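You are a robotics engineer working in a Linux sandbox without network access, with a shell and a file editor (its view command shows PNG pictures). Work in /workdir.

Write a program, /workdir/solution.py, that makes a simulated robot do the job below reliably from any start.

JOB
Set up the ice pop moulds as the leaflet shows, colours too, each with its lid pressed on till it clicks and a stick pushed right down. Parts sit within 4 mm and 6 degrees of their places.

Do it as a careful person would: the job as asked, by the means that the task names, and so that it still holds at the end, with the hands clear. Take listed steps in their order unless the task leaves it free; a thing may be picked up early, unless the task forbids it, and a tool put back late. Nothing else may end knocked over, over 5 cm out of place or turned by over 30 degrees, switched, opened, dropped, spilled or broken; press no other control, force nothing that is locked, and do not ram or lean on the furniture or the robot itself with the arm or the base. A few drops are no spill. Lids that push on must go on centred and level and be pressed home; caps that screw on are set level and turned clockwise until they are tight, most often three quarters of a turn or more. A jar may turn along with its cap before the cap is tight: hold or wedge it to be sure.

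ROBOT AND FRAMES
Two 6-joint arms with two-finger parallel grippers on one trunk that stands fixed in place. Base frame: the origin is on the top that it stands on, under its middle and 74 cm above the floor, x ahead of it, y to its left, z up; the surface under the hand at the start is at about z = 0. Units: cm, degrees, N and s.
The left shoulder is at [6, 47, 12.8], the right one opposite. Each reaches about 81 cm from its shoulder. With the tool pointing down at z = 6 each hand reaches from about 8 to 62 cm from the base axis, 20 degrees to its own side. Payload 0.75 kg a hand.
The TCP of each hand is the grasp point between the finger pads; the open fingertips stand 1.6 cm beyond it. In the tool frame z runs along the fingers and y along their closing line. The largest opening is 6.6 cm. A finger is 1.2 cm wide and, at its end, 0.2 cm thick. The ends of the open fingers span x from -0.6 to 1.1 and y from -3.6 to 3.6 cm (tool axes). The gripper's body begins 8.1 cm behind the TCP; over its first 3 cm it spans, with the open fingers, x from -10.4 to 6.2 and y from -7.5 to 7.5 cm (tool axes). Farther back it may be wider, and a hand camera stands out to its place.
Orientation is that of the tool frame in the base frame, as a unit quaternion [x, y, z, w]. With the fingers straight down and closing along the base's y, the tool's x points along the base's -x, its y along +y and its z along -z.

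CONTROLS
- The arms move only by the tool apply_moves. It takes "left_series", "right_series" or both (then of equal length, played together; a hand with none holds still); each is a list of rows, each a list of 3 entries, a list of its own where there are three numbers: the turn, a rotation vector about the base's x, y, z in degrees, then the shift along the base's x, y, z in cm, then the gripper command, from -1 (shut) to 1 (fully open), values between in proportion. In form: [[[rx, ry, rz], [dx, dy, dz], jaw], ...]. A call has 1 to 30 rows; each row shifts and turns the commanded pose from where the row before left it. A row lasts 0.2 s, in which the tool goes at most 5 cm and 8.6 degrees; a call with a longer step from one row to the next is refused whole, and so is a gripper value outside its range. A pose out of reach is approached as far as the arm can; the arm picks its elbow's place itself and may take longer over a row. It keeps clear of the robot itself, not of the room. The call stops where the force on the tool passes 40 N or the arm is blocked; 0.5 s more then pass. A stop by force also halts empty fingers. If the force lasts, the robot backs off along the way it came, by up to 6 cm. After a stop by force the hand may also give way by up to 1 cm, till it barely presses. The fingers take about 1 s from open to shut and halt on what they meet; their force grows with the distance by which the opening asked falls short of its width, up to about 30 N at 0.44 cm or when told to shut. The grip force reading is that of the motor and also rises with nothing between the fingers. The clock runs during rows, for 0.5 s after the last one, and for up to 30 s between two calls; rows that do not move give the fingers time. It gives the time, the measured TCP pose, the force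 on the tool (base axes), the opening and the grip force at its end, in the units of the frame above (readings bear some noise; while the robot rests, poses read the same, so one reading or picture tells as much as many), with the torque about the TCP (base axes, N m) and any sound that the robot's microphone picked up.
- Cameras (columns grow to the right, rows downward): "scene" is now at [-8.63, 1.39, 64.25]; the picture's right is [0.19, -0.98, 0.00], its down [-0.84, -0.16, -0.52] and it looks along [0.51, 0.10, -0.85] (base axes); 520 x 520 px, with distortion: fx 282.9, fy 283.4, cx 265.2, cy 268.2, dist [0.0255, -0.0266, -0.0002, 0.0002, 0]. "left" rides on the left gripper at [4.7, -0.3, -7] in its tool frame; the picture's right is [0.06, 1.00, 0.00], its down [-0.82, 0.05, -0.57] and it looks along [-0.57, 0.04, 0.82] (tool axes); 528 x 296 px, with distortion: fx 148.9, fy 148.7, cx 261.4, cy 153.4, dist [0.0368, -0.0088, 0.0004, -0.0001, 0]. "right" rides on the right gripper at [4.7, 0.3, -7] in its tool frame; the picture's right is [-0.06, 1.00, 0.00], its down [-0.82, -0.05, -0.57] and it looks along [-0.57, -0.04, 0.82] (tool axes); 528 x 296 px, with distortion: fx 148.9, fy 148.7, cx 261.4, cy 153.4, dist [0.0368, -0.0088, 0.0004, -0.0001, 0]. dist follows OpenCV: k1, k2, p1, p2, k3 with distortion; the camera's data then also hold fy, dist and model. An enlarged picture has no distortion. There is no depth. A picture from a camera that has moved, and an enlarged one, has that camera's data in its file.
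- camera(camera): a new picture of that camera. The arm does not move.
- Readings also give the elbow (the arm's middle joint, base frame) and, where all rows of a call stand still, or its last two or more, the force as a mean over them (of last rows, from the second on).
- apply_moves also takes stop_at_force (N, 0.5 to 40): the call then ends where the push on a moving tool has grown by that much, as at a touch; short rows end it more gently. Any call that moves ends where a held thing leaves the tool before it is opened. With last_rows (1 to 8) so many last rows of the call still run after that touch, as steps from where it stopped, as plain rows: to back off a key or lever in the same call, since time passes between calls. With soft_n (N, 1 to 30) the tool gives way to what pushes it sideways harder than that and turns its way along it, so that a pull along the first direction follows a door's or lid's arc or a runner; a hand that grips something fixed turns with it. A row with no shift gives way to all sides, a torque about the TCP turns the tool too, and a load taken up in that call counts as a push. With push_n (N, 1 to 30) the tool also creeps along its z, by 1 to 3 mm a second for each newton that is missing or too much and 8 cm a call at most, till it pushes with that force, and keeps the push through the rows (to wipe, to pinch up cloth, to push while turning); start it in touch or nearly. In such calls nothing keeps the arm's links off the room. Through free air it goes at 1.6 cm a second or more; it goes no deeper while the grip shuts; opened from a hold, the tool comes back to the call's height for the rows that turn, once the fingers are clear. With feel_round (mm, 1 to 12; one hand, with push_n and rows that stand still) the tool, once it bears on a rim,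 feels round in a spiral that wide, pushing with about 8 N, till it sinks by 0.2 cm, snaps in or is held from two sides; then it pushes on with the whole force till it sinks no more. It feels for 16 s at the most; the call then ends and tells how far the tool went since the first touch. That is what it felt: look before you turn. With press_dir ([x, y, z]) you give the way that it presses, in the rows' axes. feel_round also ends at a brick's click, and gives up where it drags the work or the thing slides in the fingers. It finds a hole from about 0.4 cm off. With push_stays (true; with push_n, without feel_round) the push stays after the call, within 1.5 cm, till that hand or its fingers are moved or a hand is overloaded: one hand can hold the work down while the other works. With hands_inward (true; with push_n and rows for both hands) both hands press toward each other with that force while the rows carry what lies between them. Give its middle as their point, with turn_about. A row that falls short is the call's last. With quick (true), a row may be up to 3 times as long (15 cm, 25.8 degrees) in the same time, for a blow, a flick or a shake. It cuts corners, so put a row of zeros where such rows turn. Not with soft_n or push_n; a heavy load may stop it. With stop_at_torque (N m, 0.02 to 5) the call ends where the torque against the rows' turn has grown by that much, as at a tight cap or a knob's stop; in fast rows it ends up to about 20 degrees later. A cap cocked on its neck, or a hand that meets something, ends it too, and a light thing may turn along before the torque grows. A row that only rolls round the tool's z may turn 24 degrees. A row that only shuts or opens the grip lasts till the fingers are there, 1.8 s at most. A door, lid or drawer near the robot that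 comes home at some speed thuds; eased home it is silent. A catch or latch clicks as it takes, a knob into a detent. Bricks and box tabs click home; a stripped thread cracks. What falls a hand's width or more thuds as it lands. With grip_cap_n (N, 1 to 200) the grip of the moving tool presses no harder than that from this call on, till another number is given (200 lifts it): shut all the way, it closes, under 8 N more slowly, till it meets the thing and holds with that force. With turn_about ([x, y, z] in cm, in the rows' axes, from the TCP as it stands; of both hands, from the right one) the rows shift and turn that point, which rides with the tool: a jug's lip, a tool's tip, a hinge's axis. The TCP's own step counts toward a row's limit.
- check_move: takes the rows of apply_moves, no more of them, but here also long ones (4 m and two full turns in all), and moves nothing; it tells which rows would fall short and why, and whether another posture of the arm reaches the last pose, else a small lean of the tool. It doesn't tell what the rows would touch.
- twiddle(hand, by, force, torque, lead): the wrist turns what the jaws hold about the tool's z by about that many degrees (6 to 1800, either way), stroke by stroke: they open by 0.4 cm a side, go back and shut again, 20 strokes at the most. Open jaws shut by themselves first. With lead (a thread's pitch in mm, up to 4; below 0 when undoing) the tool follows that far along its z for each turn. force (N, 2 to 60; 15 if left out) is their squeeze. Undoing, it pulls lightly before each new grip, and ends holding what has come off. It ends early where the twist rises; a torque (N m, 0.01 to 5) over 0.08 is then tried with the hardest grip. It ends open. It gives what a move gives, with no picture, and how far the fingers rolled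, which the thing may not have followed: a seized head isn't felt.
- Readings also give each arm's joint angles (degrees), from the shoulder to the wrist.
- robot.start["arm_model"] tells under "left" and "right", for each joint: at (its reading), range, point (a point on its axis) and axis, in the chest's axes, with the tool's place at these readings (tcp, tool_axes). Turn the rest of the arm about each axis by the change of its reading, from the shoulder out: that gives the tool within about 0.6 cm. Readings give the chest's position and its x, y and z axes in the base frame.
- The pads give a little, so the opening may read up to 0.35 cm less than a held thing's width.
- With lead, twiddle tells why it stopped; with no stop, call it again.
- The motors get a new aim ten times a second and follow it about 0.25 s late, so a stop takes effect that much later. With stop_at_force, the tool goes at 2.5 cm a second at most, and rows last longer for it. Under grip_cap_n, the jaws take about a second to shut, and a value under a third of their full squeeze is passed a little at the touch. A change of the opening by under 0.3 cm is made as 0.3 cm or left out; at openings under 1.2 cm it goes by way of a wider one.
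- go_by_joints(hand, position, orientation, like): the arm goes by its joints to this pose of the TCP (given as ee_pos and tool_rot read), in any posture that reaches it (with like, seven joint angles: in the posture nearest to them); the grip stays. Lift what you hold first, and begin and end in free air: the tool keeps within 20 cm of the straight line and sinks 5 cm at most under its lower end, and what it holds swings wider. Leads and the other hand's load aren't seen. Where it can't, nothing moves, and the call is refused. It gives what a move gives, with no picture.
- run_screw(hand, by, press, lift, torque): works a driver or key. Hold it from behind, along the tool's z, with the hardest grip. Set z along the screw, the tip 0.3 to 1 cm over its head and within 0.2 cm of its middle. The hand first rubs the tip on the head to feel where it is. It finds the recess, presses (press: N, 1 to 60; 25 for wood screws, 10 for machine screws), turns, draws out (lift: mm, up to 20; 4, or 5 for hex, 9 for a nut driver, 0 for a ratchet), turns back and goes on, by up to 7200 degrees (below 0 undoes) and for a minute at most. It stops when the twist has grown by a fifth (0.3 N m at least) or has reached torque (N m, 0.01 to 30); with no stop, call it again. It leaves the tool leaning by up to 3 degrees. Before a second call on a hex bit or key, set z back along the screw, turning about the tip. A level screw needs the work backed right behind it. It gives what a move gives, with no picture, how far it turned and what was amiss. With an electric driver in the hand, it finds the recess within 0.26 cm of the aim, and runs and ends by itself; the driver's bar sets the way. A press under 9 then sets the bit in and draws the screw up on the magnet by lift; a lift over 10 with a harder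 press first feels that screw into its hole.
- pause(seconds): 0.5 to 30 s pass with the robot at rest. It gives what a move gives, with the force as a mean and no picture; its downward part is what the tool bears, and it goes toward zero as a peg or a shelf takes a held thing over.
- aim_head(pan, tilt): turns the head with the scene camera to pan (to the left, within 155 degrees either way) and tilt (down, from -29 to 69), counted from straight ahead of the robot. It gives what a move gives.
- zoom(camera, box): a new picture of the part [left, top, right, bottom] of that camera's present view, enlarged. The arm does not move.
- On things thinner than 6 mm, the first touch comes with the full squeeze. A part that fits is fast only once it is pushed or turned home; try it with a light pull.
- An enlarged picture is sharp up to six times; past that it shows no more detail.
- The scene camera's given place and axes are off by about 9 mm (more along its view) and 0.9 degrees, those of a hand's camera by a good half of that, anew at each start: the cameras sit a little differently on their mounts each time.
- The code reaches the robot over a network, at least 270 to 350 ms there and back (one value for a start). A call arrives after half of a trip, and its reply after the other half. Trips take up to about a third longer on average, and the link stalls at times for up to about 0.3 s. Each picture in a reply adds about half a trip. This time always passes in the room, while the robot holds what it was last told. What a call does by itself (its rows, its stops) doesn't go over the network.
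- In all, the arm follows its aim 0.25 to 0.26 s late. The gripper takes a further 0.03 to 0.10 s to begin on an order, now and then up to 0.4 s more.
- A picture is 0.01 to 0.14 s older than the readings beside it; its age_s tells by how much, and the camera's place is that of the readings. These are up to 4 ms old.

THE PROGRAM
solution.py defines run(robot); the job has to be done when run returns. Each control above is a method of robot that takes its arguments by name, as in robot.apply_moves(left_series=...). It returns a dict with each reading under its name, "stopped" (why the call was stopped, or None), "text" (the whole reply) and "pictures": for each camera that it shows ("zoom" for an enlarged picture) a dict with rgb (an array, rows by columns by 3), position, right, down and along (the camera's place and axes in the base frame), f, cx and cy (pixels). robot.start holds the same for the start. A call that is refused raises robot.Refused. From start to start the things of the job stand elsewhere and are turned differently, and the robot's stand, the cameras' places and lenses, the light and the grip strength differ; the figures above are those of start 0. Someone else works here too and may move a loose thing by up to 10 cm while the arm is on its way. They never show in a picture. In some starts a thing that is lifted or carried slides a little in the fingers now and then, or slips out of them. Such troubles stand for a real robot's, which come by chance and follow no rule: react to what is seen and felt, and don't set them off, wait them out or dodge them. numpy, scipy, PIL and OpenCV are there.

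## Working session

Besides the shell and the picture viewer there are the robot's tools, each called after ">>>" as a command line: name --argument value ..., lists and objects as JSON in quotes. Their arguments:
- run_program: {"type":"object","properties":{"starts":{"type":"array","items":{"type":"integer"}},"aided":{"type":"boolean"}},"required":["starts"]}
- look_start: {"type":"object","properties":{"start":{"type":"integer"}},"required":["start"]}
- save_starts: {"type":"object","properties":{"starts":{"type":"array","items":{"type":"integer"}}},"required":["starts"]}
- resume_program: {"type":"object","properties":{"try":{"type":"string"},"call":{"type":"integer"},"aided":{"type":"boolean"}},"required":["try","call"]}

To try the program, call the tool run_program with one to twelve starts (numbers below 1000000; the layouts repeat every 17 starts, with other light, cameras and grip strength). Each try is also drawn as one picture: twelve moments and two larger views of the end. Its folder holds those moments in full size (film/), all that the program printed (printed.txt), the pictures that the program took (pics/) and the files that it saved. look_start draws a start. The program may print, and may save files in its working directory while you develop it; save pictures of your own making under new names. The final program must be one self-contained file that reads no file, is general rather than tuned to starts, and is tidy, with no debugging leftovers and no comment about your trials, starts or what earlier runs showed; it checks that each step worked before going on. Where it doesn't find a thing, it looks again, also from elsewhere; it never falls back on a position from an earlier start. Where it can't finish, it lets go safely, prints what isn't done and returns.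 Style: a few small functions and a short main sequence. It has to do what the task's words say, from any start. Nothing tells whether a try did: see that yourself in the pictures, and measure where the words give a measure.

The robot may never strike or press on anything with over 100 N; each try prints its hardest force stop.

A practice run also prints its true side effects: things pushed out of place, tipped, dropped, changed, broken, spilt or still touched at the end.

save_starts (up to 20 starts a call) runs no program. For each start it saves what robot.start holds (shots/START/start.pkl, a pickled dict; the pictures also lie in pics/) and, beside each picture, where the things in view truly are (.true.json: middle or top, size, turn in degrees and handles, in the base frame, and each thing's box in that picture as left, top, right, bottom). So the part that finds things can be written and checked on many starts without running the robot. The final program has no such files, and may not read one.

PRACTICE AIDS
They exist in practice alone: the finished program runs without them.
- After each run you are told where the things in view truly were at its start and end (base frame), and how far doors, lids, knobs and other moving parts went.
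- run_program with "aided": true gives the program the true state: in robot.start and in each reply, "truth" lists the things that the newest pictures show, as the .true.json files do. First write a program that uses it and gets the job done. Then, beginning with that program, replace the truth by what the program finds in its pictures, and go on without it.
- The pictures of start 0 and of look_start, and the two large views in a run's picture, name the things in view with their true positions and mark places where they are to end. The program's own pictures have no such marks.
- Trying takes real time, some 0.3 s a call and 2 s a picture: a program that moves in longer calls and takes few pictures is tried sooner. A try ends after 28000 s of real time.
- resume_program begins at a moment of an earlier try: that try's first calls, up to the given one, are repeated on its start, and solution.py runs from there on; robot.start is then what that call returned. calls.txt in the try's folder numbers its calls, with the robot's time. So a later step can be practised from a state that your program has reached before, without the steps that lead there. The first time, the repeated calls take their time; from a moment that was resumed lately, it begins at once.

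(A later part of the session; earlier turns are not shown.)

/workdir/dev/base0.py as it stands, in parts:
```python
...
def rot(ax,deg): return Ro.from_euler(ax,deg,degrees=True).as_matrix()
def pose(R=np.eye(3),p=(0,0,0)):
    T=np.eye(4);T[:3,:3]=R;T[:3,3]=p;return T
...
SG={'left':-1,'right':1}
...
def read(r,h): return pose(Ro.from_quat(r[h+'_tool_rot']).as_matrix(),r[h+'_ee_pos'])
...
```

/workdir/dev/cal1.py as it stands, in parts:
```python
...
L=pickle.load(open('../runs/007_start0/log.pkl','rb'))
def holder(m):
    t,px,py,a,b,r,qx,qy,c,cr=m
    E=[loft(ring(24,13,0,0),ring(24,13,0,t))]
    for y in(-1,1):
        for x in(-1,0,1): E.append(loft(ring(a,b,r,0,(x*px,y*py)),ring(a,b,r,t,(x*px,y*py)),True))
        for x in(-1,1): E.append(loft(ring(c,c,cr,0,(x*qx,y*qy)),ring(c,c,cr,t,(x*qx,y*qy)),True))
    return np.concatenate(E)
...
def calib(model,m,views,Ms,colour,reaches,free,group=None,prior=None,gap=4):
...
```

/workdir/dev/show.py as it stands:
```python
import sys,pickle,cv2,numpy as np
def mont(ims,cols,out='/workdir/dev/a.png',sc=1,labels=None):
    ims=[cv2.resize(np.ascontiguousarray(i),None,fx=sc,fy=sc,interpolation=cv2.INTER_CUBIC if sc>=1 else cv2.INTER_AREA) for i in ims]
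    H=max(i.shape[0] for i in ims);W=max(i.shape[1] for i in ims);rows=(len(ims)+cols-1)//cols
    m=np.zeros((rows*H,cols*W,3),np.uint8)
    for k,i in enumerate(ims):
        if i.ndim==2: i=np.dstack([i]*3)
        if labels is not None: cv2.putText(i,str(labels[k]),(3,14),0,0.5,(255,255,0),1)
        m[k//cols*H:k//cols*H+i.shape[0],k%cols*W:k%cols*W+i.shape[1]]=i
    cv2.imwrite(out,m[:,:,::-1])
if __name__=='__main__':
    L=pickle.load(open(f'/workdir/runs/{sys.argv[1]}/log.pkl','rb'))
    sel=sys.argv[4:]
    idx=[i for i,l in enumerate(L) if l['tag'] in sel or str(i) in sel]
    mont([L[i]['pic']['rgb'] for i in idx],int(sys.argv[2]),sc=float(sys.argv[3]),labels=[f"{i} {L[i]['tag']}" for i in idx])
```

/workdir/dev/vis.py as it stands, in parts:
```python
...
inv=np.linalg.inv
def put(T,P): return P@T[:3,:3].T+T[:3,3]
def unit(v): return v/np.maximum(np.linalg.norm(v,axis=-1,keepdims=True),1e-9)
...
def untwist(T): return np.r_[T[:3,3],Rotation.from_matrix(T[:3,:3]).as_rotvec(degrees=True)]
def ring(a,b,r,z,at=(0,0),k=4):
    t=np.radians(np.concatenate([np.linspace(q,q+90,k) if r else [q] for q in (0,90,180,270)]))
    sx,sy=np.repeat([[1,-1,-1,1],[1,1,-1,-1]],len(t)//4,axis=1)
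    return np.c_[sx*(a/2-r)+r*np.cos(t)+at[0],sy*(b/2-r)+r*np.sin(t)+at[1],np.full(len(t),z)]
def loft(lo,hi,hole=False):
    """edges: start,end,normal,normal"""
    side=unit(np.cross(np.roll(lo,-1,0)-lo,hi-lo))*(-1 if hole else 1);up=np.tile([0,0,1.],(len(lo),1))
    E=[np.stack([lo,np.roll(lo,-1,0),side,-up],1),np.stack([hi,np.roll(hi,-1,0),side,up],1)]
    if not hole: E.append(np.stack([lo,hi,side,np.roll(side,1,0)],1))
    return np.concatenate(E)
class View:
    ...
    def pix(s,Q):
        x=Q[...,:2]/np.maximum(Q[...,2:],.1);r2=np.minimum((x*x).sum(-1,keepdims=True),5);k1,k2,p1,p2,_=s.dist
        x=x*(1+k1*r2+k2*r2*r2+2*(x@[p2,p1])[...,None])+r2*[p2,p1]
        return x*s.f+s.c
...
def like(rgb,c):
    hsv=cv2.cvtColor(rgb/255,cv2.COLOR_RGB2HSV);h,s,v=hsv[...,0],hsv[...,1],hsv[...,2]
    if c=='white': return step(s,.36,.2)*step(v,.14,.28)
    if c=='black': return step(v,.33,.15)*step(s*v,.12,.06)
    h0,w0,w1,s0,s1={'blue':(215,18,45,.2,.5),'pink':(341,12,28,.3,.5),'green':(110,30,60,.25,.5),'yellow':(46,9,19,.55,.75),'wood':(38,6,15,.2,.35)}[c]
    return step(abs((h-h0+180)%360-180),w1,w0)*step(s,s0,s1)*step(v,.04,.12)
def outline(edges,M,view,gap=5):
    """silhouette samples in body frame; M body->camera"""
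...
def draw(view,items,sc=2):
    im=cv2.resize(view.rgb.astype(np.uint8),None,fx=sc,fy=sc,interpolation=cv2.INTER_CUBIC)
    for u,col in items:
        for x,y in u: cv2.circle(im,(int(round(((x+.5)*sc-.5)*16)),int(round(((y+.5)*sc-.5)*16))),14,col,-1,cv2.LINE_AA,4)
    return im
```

View /workdir/dev/a.png

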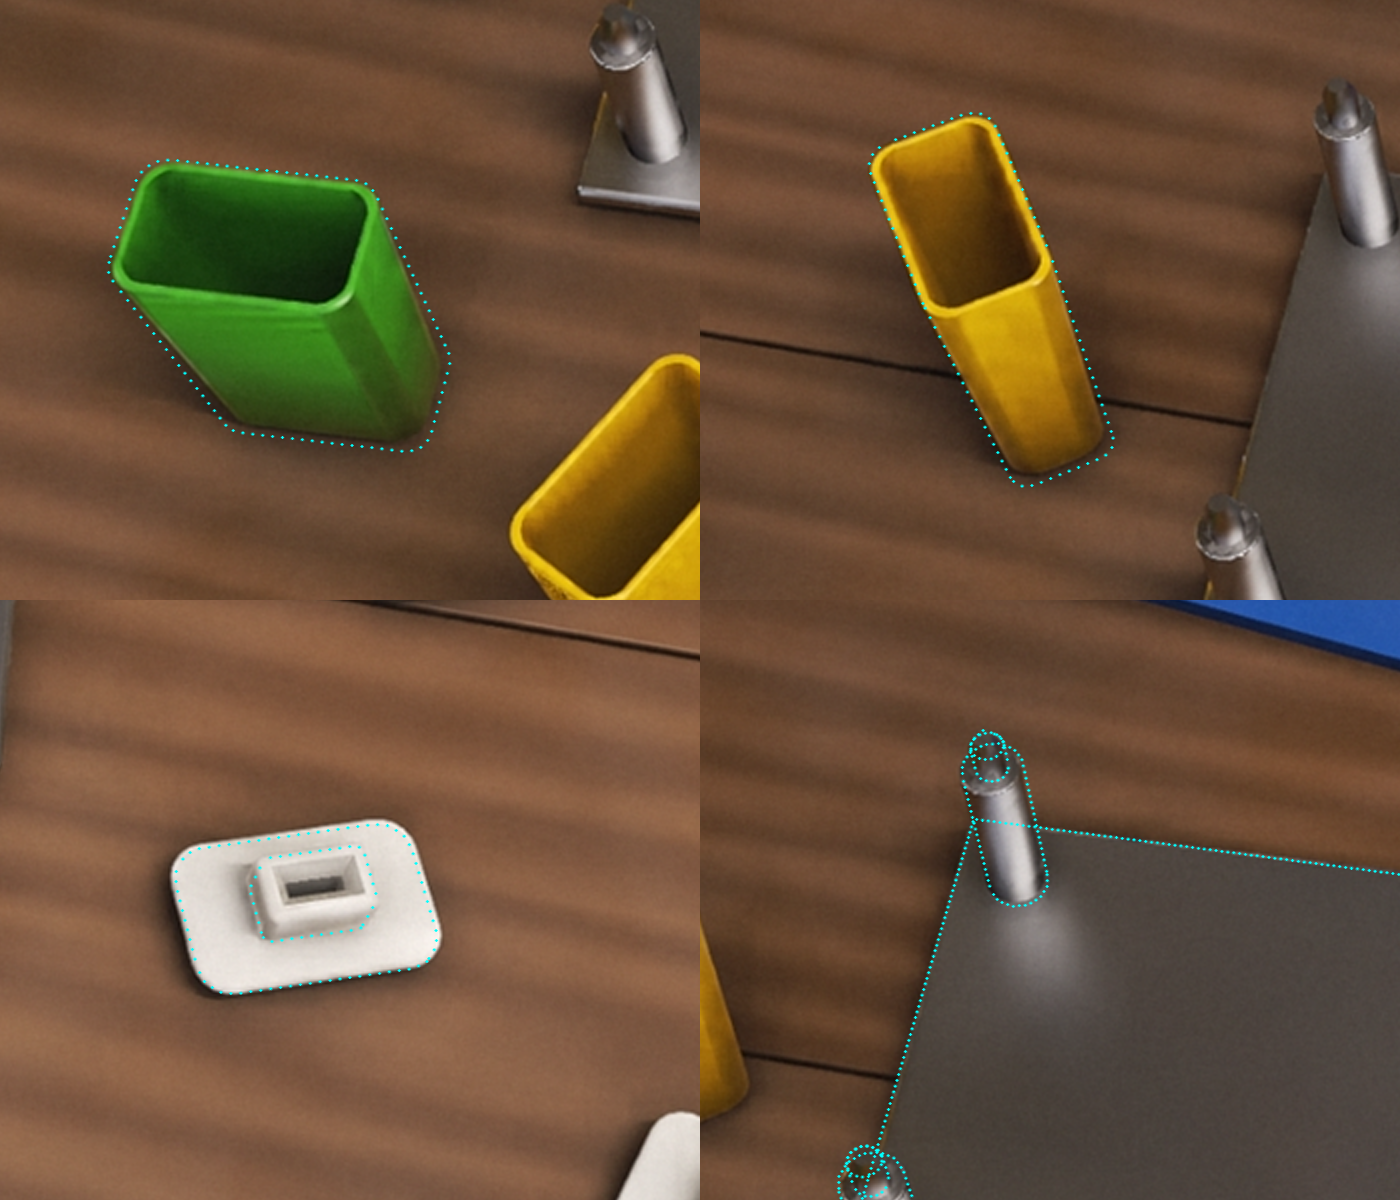

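```bash
cd /workdir/dev; cat > cal3.py <<'E'
from cal1 import *
def holder2(m):
    E=holder(m); return E[E[:,0,2]+E[:,1,2]>1.9*m[0]]
TH=pose(rot('z',-98),[44.2,13.5,0])
views=[View(L[i]['pic']) for i in [1,2,3,11]]
mh=[.4,6.8,3.4,4.54,2.64,.3,10.6,5.,.82,.27]
m,Ms,obs=calib(holder2,mh,views,[inv(views[0].T)@TH],'blue',[30,20,10,4,4,3,3],[],[0]*4)
CAM=TH@inv(Ms[0]); print(untwist(inv(views[0].T)@CAM))
def back(v,C,u,z):
    d=C[:3,:3]@np.r_[(np.array(u)-v.c)/v.f,1]; return C[:3,3]+d*(z-C[2,3])/d[2]
L4=lambda n:View({**{k:np.array(x) if isinstance(x,list) else x for k,x in __import__('json').load(open(f'../runs/004_start0/pics/{n}.json')).items()},'rgb':cv2.imread(f'../runs/004_start0/pics/{n}.png')[:,:,::-1]})
# leaflet corners from the enlarged views
px={'007_zoom':(37/1.5,77/1.5),'008_zoom':((1535-780)/1.5,242/1.5),'009_zoom':(146/1.5,(1356-780)/1.5),'010_zoom':((1419-780)/1.5,(1506-780)/1.5)}
bl=back(L4('009_zoom'),CAM,px['009_zoom'],0.1);br=back(L4('010_zoom'),CAM,px['010_zoom'],0.1);print(bl,br,np.linalg.norm(bl-br))
e=unit(br-bl)
for n,b in(('007_zoom',bl),('008_zoom',br)):
    v=L4(n);d=CAM[:3,:3]@np.r_[(np.array(px[n])-v.c)/v.f,1];t=(b-CAM[:3,3])@e/(d@e);P=CAM[:3,3]+t*d;print(P,P-b,np.linalg.norm(P-b))
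print('foot',back(L4('010_zoom'),CAM,((1540-780)/1.5,(1130-780)/1.5),0.1)-br)
# rack
v=L4('014_zoom')
for z in(3,3.5,4,4.5,5):
    c=[back(v,CAM,u,z) for u in((26,302),(65,388),(472,308),(421,230))];print(z,np.linalg.norm(c[0]-c[1]),np.linalg.norm(c[1]-c[2]),np.mean(c,0),c[1],back(v,CAM,(48,421),0))
# lid from close views
def lid(m):
    a,b,r,z0,z1,c,d,e=m
    return np.concatenate([loft(ring(a,b,r,z0),ring(a,b,r,z1))])
def mould(m):
    a,b,r,c,d,e=m
    return loft(ring(c,d,e,0),ring(a,b,r,7.2))
TS=[pose(rot('z',94),[13.6,24.5,0]),pose(rot('z',37),[24.6,26.2,0])]
for i,T,c in ((7,TS[0],'green'),(8,TS[1],'yellow')):
    v=View(L[i]['pic']); m0=[4.5,2.6,.45,3.9,2.0,.3]
    m,M,_=calib(mould,m0,[v],[inv(CAM)@T],c,[6,4,3,3],[2,3,4,5]); print(untwist(inv(T)@CAM@M[0]))
ims=[]
for k in(28,33):
    vs=[View(L[i]['pic']) for i in (k,k+2 if k==28 else k+1)]
    _,M,_=calib(holder2,mh,vs[:1],[inv(vs[0].T)@TH],'blue',[16,12,8,5,3],[])
    M0=M[0]@inv(TH)@TS[1]
    m,M,_=calib(mould,m0,vs[1:],[M0],'yellow',[25,16,10,6,4,3,3],[2,3,4,5]); print(untwist(inv(M0)@M[0]))
    ims.append(draw(vs[1],[(outline(mould(m),M[0],vs[1])[1],(0,255,255))],1.5))
for k in (42,45,48,39):
    v=View(L[k]['pic']); T=pose(rot('z',109),[17.6,-9.1,0]);M=inv(v.T)@T
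    w=like(v.rgb,'white')>.6;n,lab,st,ce=cv2.connectedComponentsWithStats(w.astype(np.uint8));j=1+np.argmax(st[1:,4]*(st[1:,0]>5)*(st[1:,0]+st[1:,2]<520))
    q=put(M,np.array([0,0,.9]));M=pose(Rotation.align_vectors([np.r_[(ce[j]-v.c)/v.f,1]],[q])[0].as_matrix())@M
    ml=[4.7,2.9,.6,.6,.8,2,1.2,.15]
    m,M,_=calib(lid,ml,[v],[M],'white',[25,16,10,6,4,3,3],[1,2]);print(untwist(inv(v.T)@T@inv(M[0])))
    E=np.concatenate([lid(m),loft(ring(1.9,1.1,.15,.8),ring(1.9,1.1,.15,2.1)),loft(ring(1.1,.25,0,1.3),ring(1.6,.8,0,2.1),True)])
    ims.append(draw(v,[(outline(E,M[0],v)[1],(0,255,255))],1.5))
mont(ims,2)
E
python3 cal3.py
```

```text
m [ 0.4   6.8   3.4   4.54  2.64  0.3  10.6   5.    0.82  0.27] mad 0.11457818792544569 1240
[ 0.321  0.272  0.686  0.564  0.171 -0.085]
[56.395 56.401  0.1  ] [55.084 14.343  0.1  ] 42.07775044950936
[71.513 55.929 26.177] [15.118 -0.471 26.077] 30.145468132171228
[70.123 13.874 26.188] [15.039 -0.469 26.088] 30.116446251184904
foot [19.01  -0.617  0.   ]
3 5.136716367073837 21.08330099947855 [ 42.839 -23.388   3.   ] [ 36.276 -14.699   3.   ] [ 36.379 -14.704   0.   ]
3.5 5.094280173536867 20.90912454555809 [ 42.416 -23.186   3.5  ] [ 35.907 -14.569   3.5  ] [ 36.379 -14.704   0.   ]
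4 5.051843979999896 20.734948091637627 [ 41.992 -22.984   4.   ] [ 35.537 -14.438   4.   ] [ 36.379 -14.704   0.   ]
4.5 5.009407786462926 20.560771637717174 [ 41.568 -22.781   4.5  ] [ 35.168 -14.308   4.5  ] [ 36.379 -14.704   0.   ]
5 4.966971592925963 20.386595183796718 [ 41.145 -22.579   5.   ] [ 34.798 -14.177   5.   ] [ 36.379 -14.704   0.   ]
m [4.5   2.6   0.535 4.015 2.052 0.476] mad 0.10617026997488915 127
[ 0.368 -0.428 -0.895 -0.472 -0.549 -0.034]
m [4.5   2.6   0.56  3.636 2.17  0.679] mad 0.06411494396390578 123
[ 0.091  0.003 -0.184  0.052 -0.062 -0.397]
m [ 0.4   6.8   3.4   4.54  2.64  0.3  10.6   5.    0.82  0.27] mad 0.10249765289614876 84
m [4.5   2.6   0.575 4.145 2.224 0.654] mad 0.07559516896843592 145
[ 0.458  0.376 -0.342  0.991 -1.417 -1.537]
m [ 0.4   6.8   3.4   4.54  2.64  0.3  10.6   5.    0.82  0.27] mad 0.04681247171497292 121
m [4.5  2.6  0.45 3.9  2.   0.3 ] mad 0.0 10
[ 0.  0.  0.  0. -0. -0.]
m [4.7   2.895 0.64  0.6   0.8   2.    1.2   0.15 ] mad 0.08745639179633352 165
[-0.361  0.061  0.136 -0.333 -1.069 -0.33 ]
m [4.7   2.905 0.556 0.6   0.8   2.    1.2   0.15 ] mad 0.1571623105954073 145
[-0.388 -0.348 -0.127 -0.126 -0.968 -0.08 ]
m [4.7   2.893 0.638 0.6   0.8   2.    1.2   0.15 ] mad 0.05825345174231955 159
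[-0.197 -0.608 -0.073 -2.158  1.587 -2.121]
m [4.7   2.859 0.643 0.6   0.8   2.    1.2   0.15 ] mad 0.06335843335490848 136
[-0.393  0.005  0.199 -1.148 -0.256 -0.054]
```

View /workdir/dev/a.png

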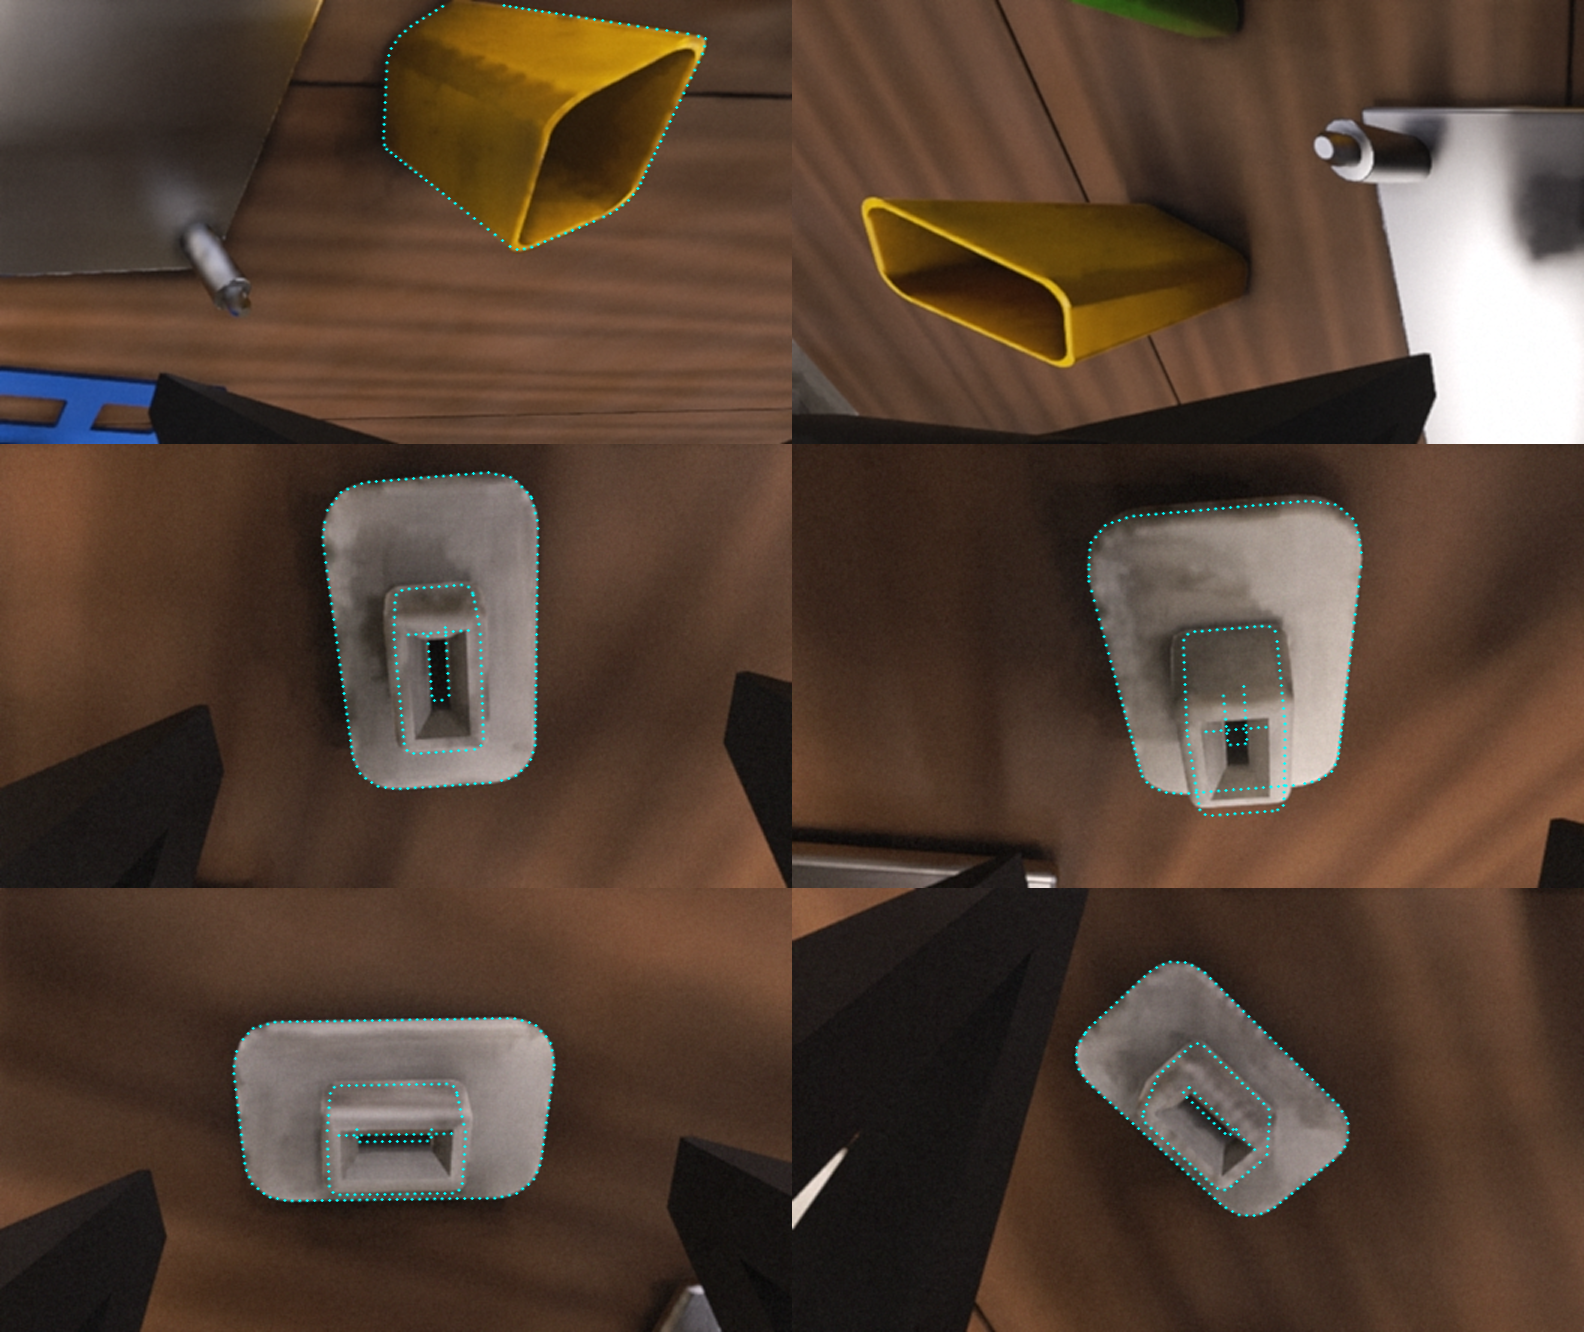

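```bash
cd /workdir/dev; cat > cal4.py <<'E'
from cal1 import *
import json
def fingers(m,w=6.59):
    x0,x1,t0,X0,X1,t1,y1=m
    out=[]
    for s in(1,-1):
        def rect(a,b,c,d,z):
            c,d=sorted((s*(w/2+c),s*(w/2+d)));return np.array([[b,d,z],[a,d,z],[a,c,z],[b,c,z]])
        E=loft(rect(X0,X1,y1,t1,-1.4),rect(x0,x1,0,t0,1.6)); out.append(E[4:])
    return np.concatenate(out)
m=[-.6,.6,.17,-1.1,1.6,1.5,0]
vs=[];Ms=[]
for i in range(0,17,1):
    s=pickle.load(open(f'../shots/{i}/start.pkl','rb'))
    for h in SG:
        v=View(s['pictures'][h]);vs.append(v)
        R=(inv(read(s,h))@v.T)[:3,:3]; M=inv(pose(R,[4.7,.3*SG[h],-7]))
        # coarse: tips are the topmost dark pixels near the middle
        best=None
        Lk=cv2.GaussianBlur(like(v.rgb,'black'),(0,0),1.5)
        P,u,d=outline(fingers(m),M,v,2)
        rng=np.random.default_rng(0);c=np.zeros(3)
        for sg in(.7,.25,.08):
            X=c+rng.normal(0,sg,(600,3));U=v.pix(put(M,P[None]+X[:,None])).astype(np.float32)
            g=lambda k:cv2.remap(Lk,(U+k*d).astype(np.float32),None,1)
            c=X[(g(-2)-g(2)).sum(1).argmax()]
        Ms.append(M@pose(p=c))
        print(i,h,-c,end=' ')
print()
m2,M2,obs=calib(fingers,m,vs[:12],Ms[:12],'black',[4,3,3],[2,3,4,5],gap=2)
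v=L[39]['pic']
mont([draw(v,[(outline(fingers(m2),M,v,4)[1],(0,255,255))],3)[250:750,400:1200] for v,M in list(zip(vs,M2))[:4]],2)
for v,M,M0 in zip(vs,M2,Ms): print(untwist(inv(M0)@M))
E
time python3 cal4.py
```

```text
0 left [-0.474 -0.164  0.854] 0 right [ 0.143 -0.611  0.899] 1 left [0.186 0.666 0.031] 1 right [-0.578  0.085  1.393] 2 left [-0.93  -0.274  1.826] 2 right [ 0.145 -0.047  0.471] 3 left [-0.382  0.493  1.509] 3 right [0.09  0.004 1.069] 4 left [0.678 0.175 0.27 ] 4 right [ 0.027 -0.1    1.007] 5 left [-0.45   0.571  1.757] 5 right [-0.249 -0.191  0.844] 6 left [0.876 0.567 0.843] 6 right [-0.606 -0.37   1.574] 7 left [-0.071  0.431  0.897] 7 right [-0.406 -0.275  1.609] 8 left [-0.394  0.089  1.412] 8 right [-0.277  0.325  0.856] 9 left [-0.247  0.051  0.363] 9 right [-0.516 -0.245  0.61 ] 10 left [-0.308 -0.184 -0.302] 10 right [-1.017  0.002  0.745] 11 left [-0.621  0.02   1.096] 11 right [0.642 0.496 0.544] 12 left [-0.773  0.049  1.296] 12 right [-0.617 -0.121  0.957] 13 left [-0.161  0.334  0.534] 13 right [ 0.457 -0.106  0.524] 14 left [-0.414  0.074  1.52 ] 14 right [-0.383  0.646  1.272] 15 left [-0.124 -0.247  1.468] 15 right [-1.097  0.494  1.127] 16 left [ 0.007 -0.041  1.141] 16 right [ 0.039 -0.265  0.271] 
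m [-0.6    0.6    0.    -0.593  2.049  0.323  0.   ] mad 0.1295239879082175 1447
[-0.165  0.004  0.869 -0.751  9.554 -0.182]
[-0.217 -0.02   1.098 -1.143  8.133 -0.87 ]
[-0.198  0.007  0.99   1.025  8.969  0.485]
[-0.176  0.016  0.913  0.914  9.889  0.629]
[-0.134  0.016  0.685 -0.991 10.554  0.119]
[-0.194 -0.014  0.997  0.87   8.306  0.424]
[-0.175  0.009  0.725  0.96   8.841  0.145]
[-0.174  0.001  0.678  0.943  7.567  0.214]
[-0.148  0.002  0.766  0.277  7.016  0.196]
[-0.211 -0.024  1.02   0.504  8.544 -0.159]
[-0.162  0.009  0.86   1.229  9.081  0.442]
[-0.205 -0.033  0.933 -0.372  8.84  -0.669]
real	0m3.228s
user	0m5.197s
sys	0m0.288s
```

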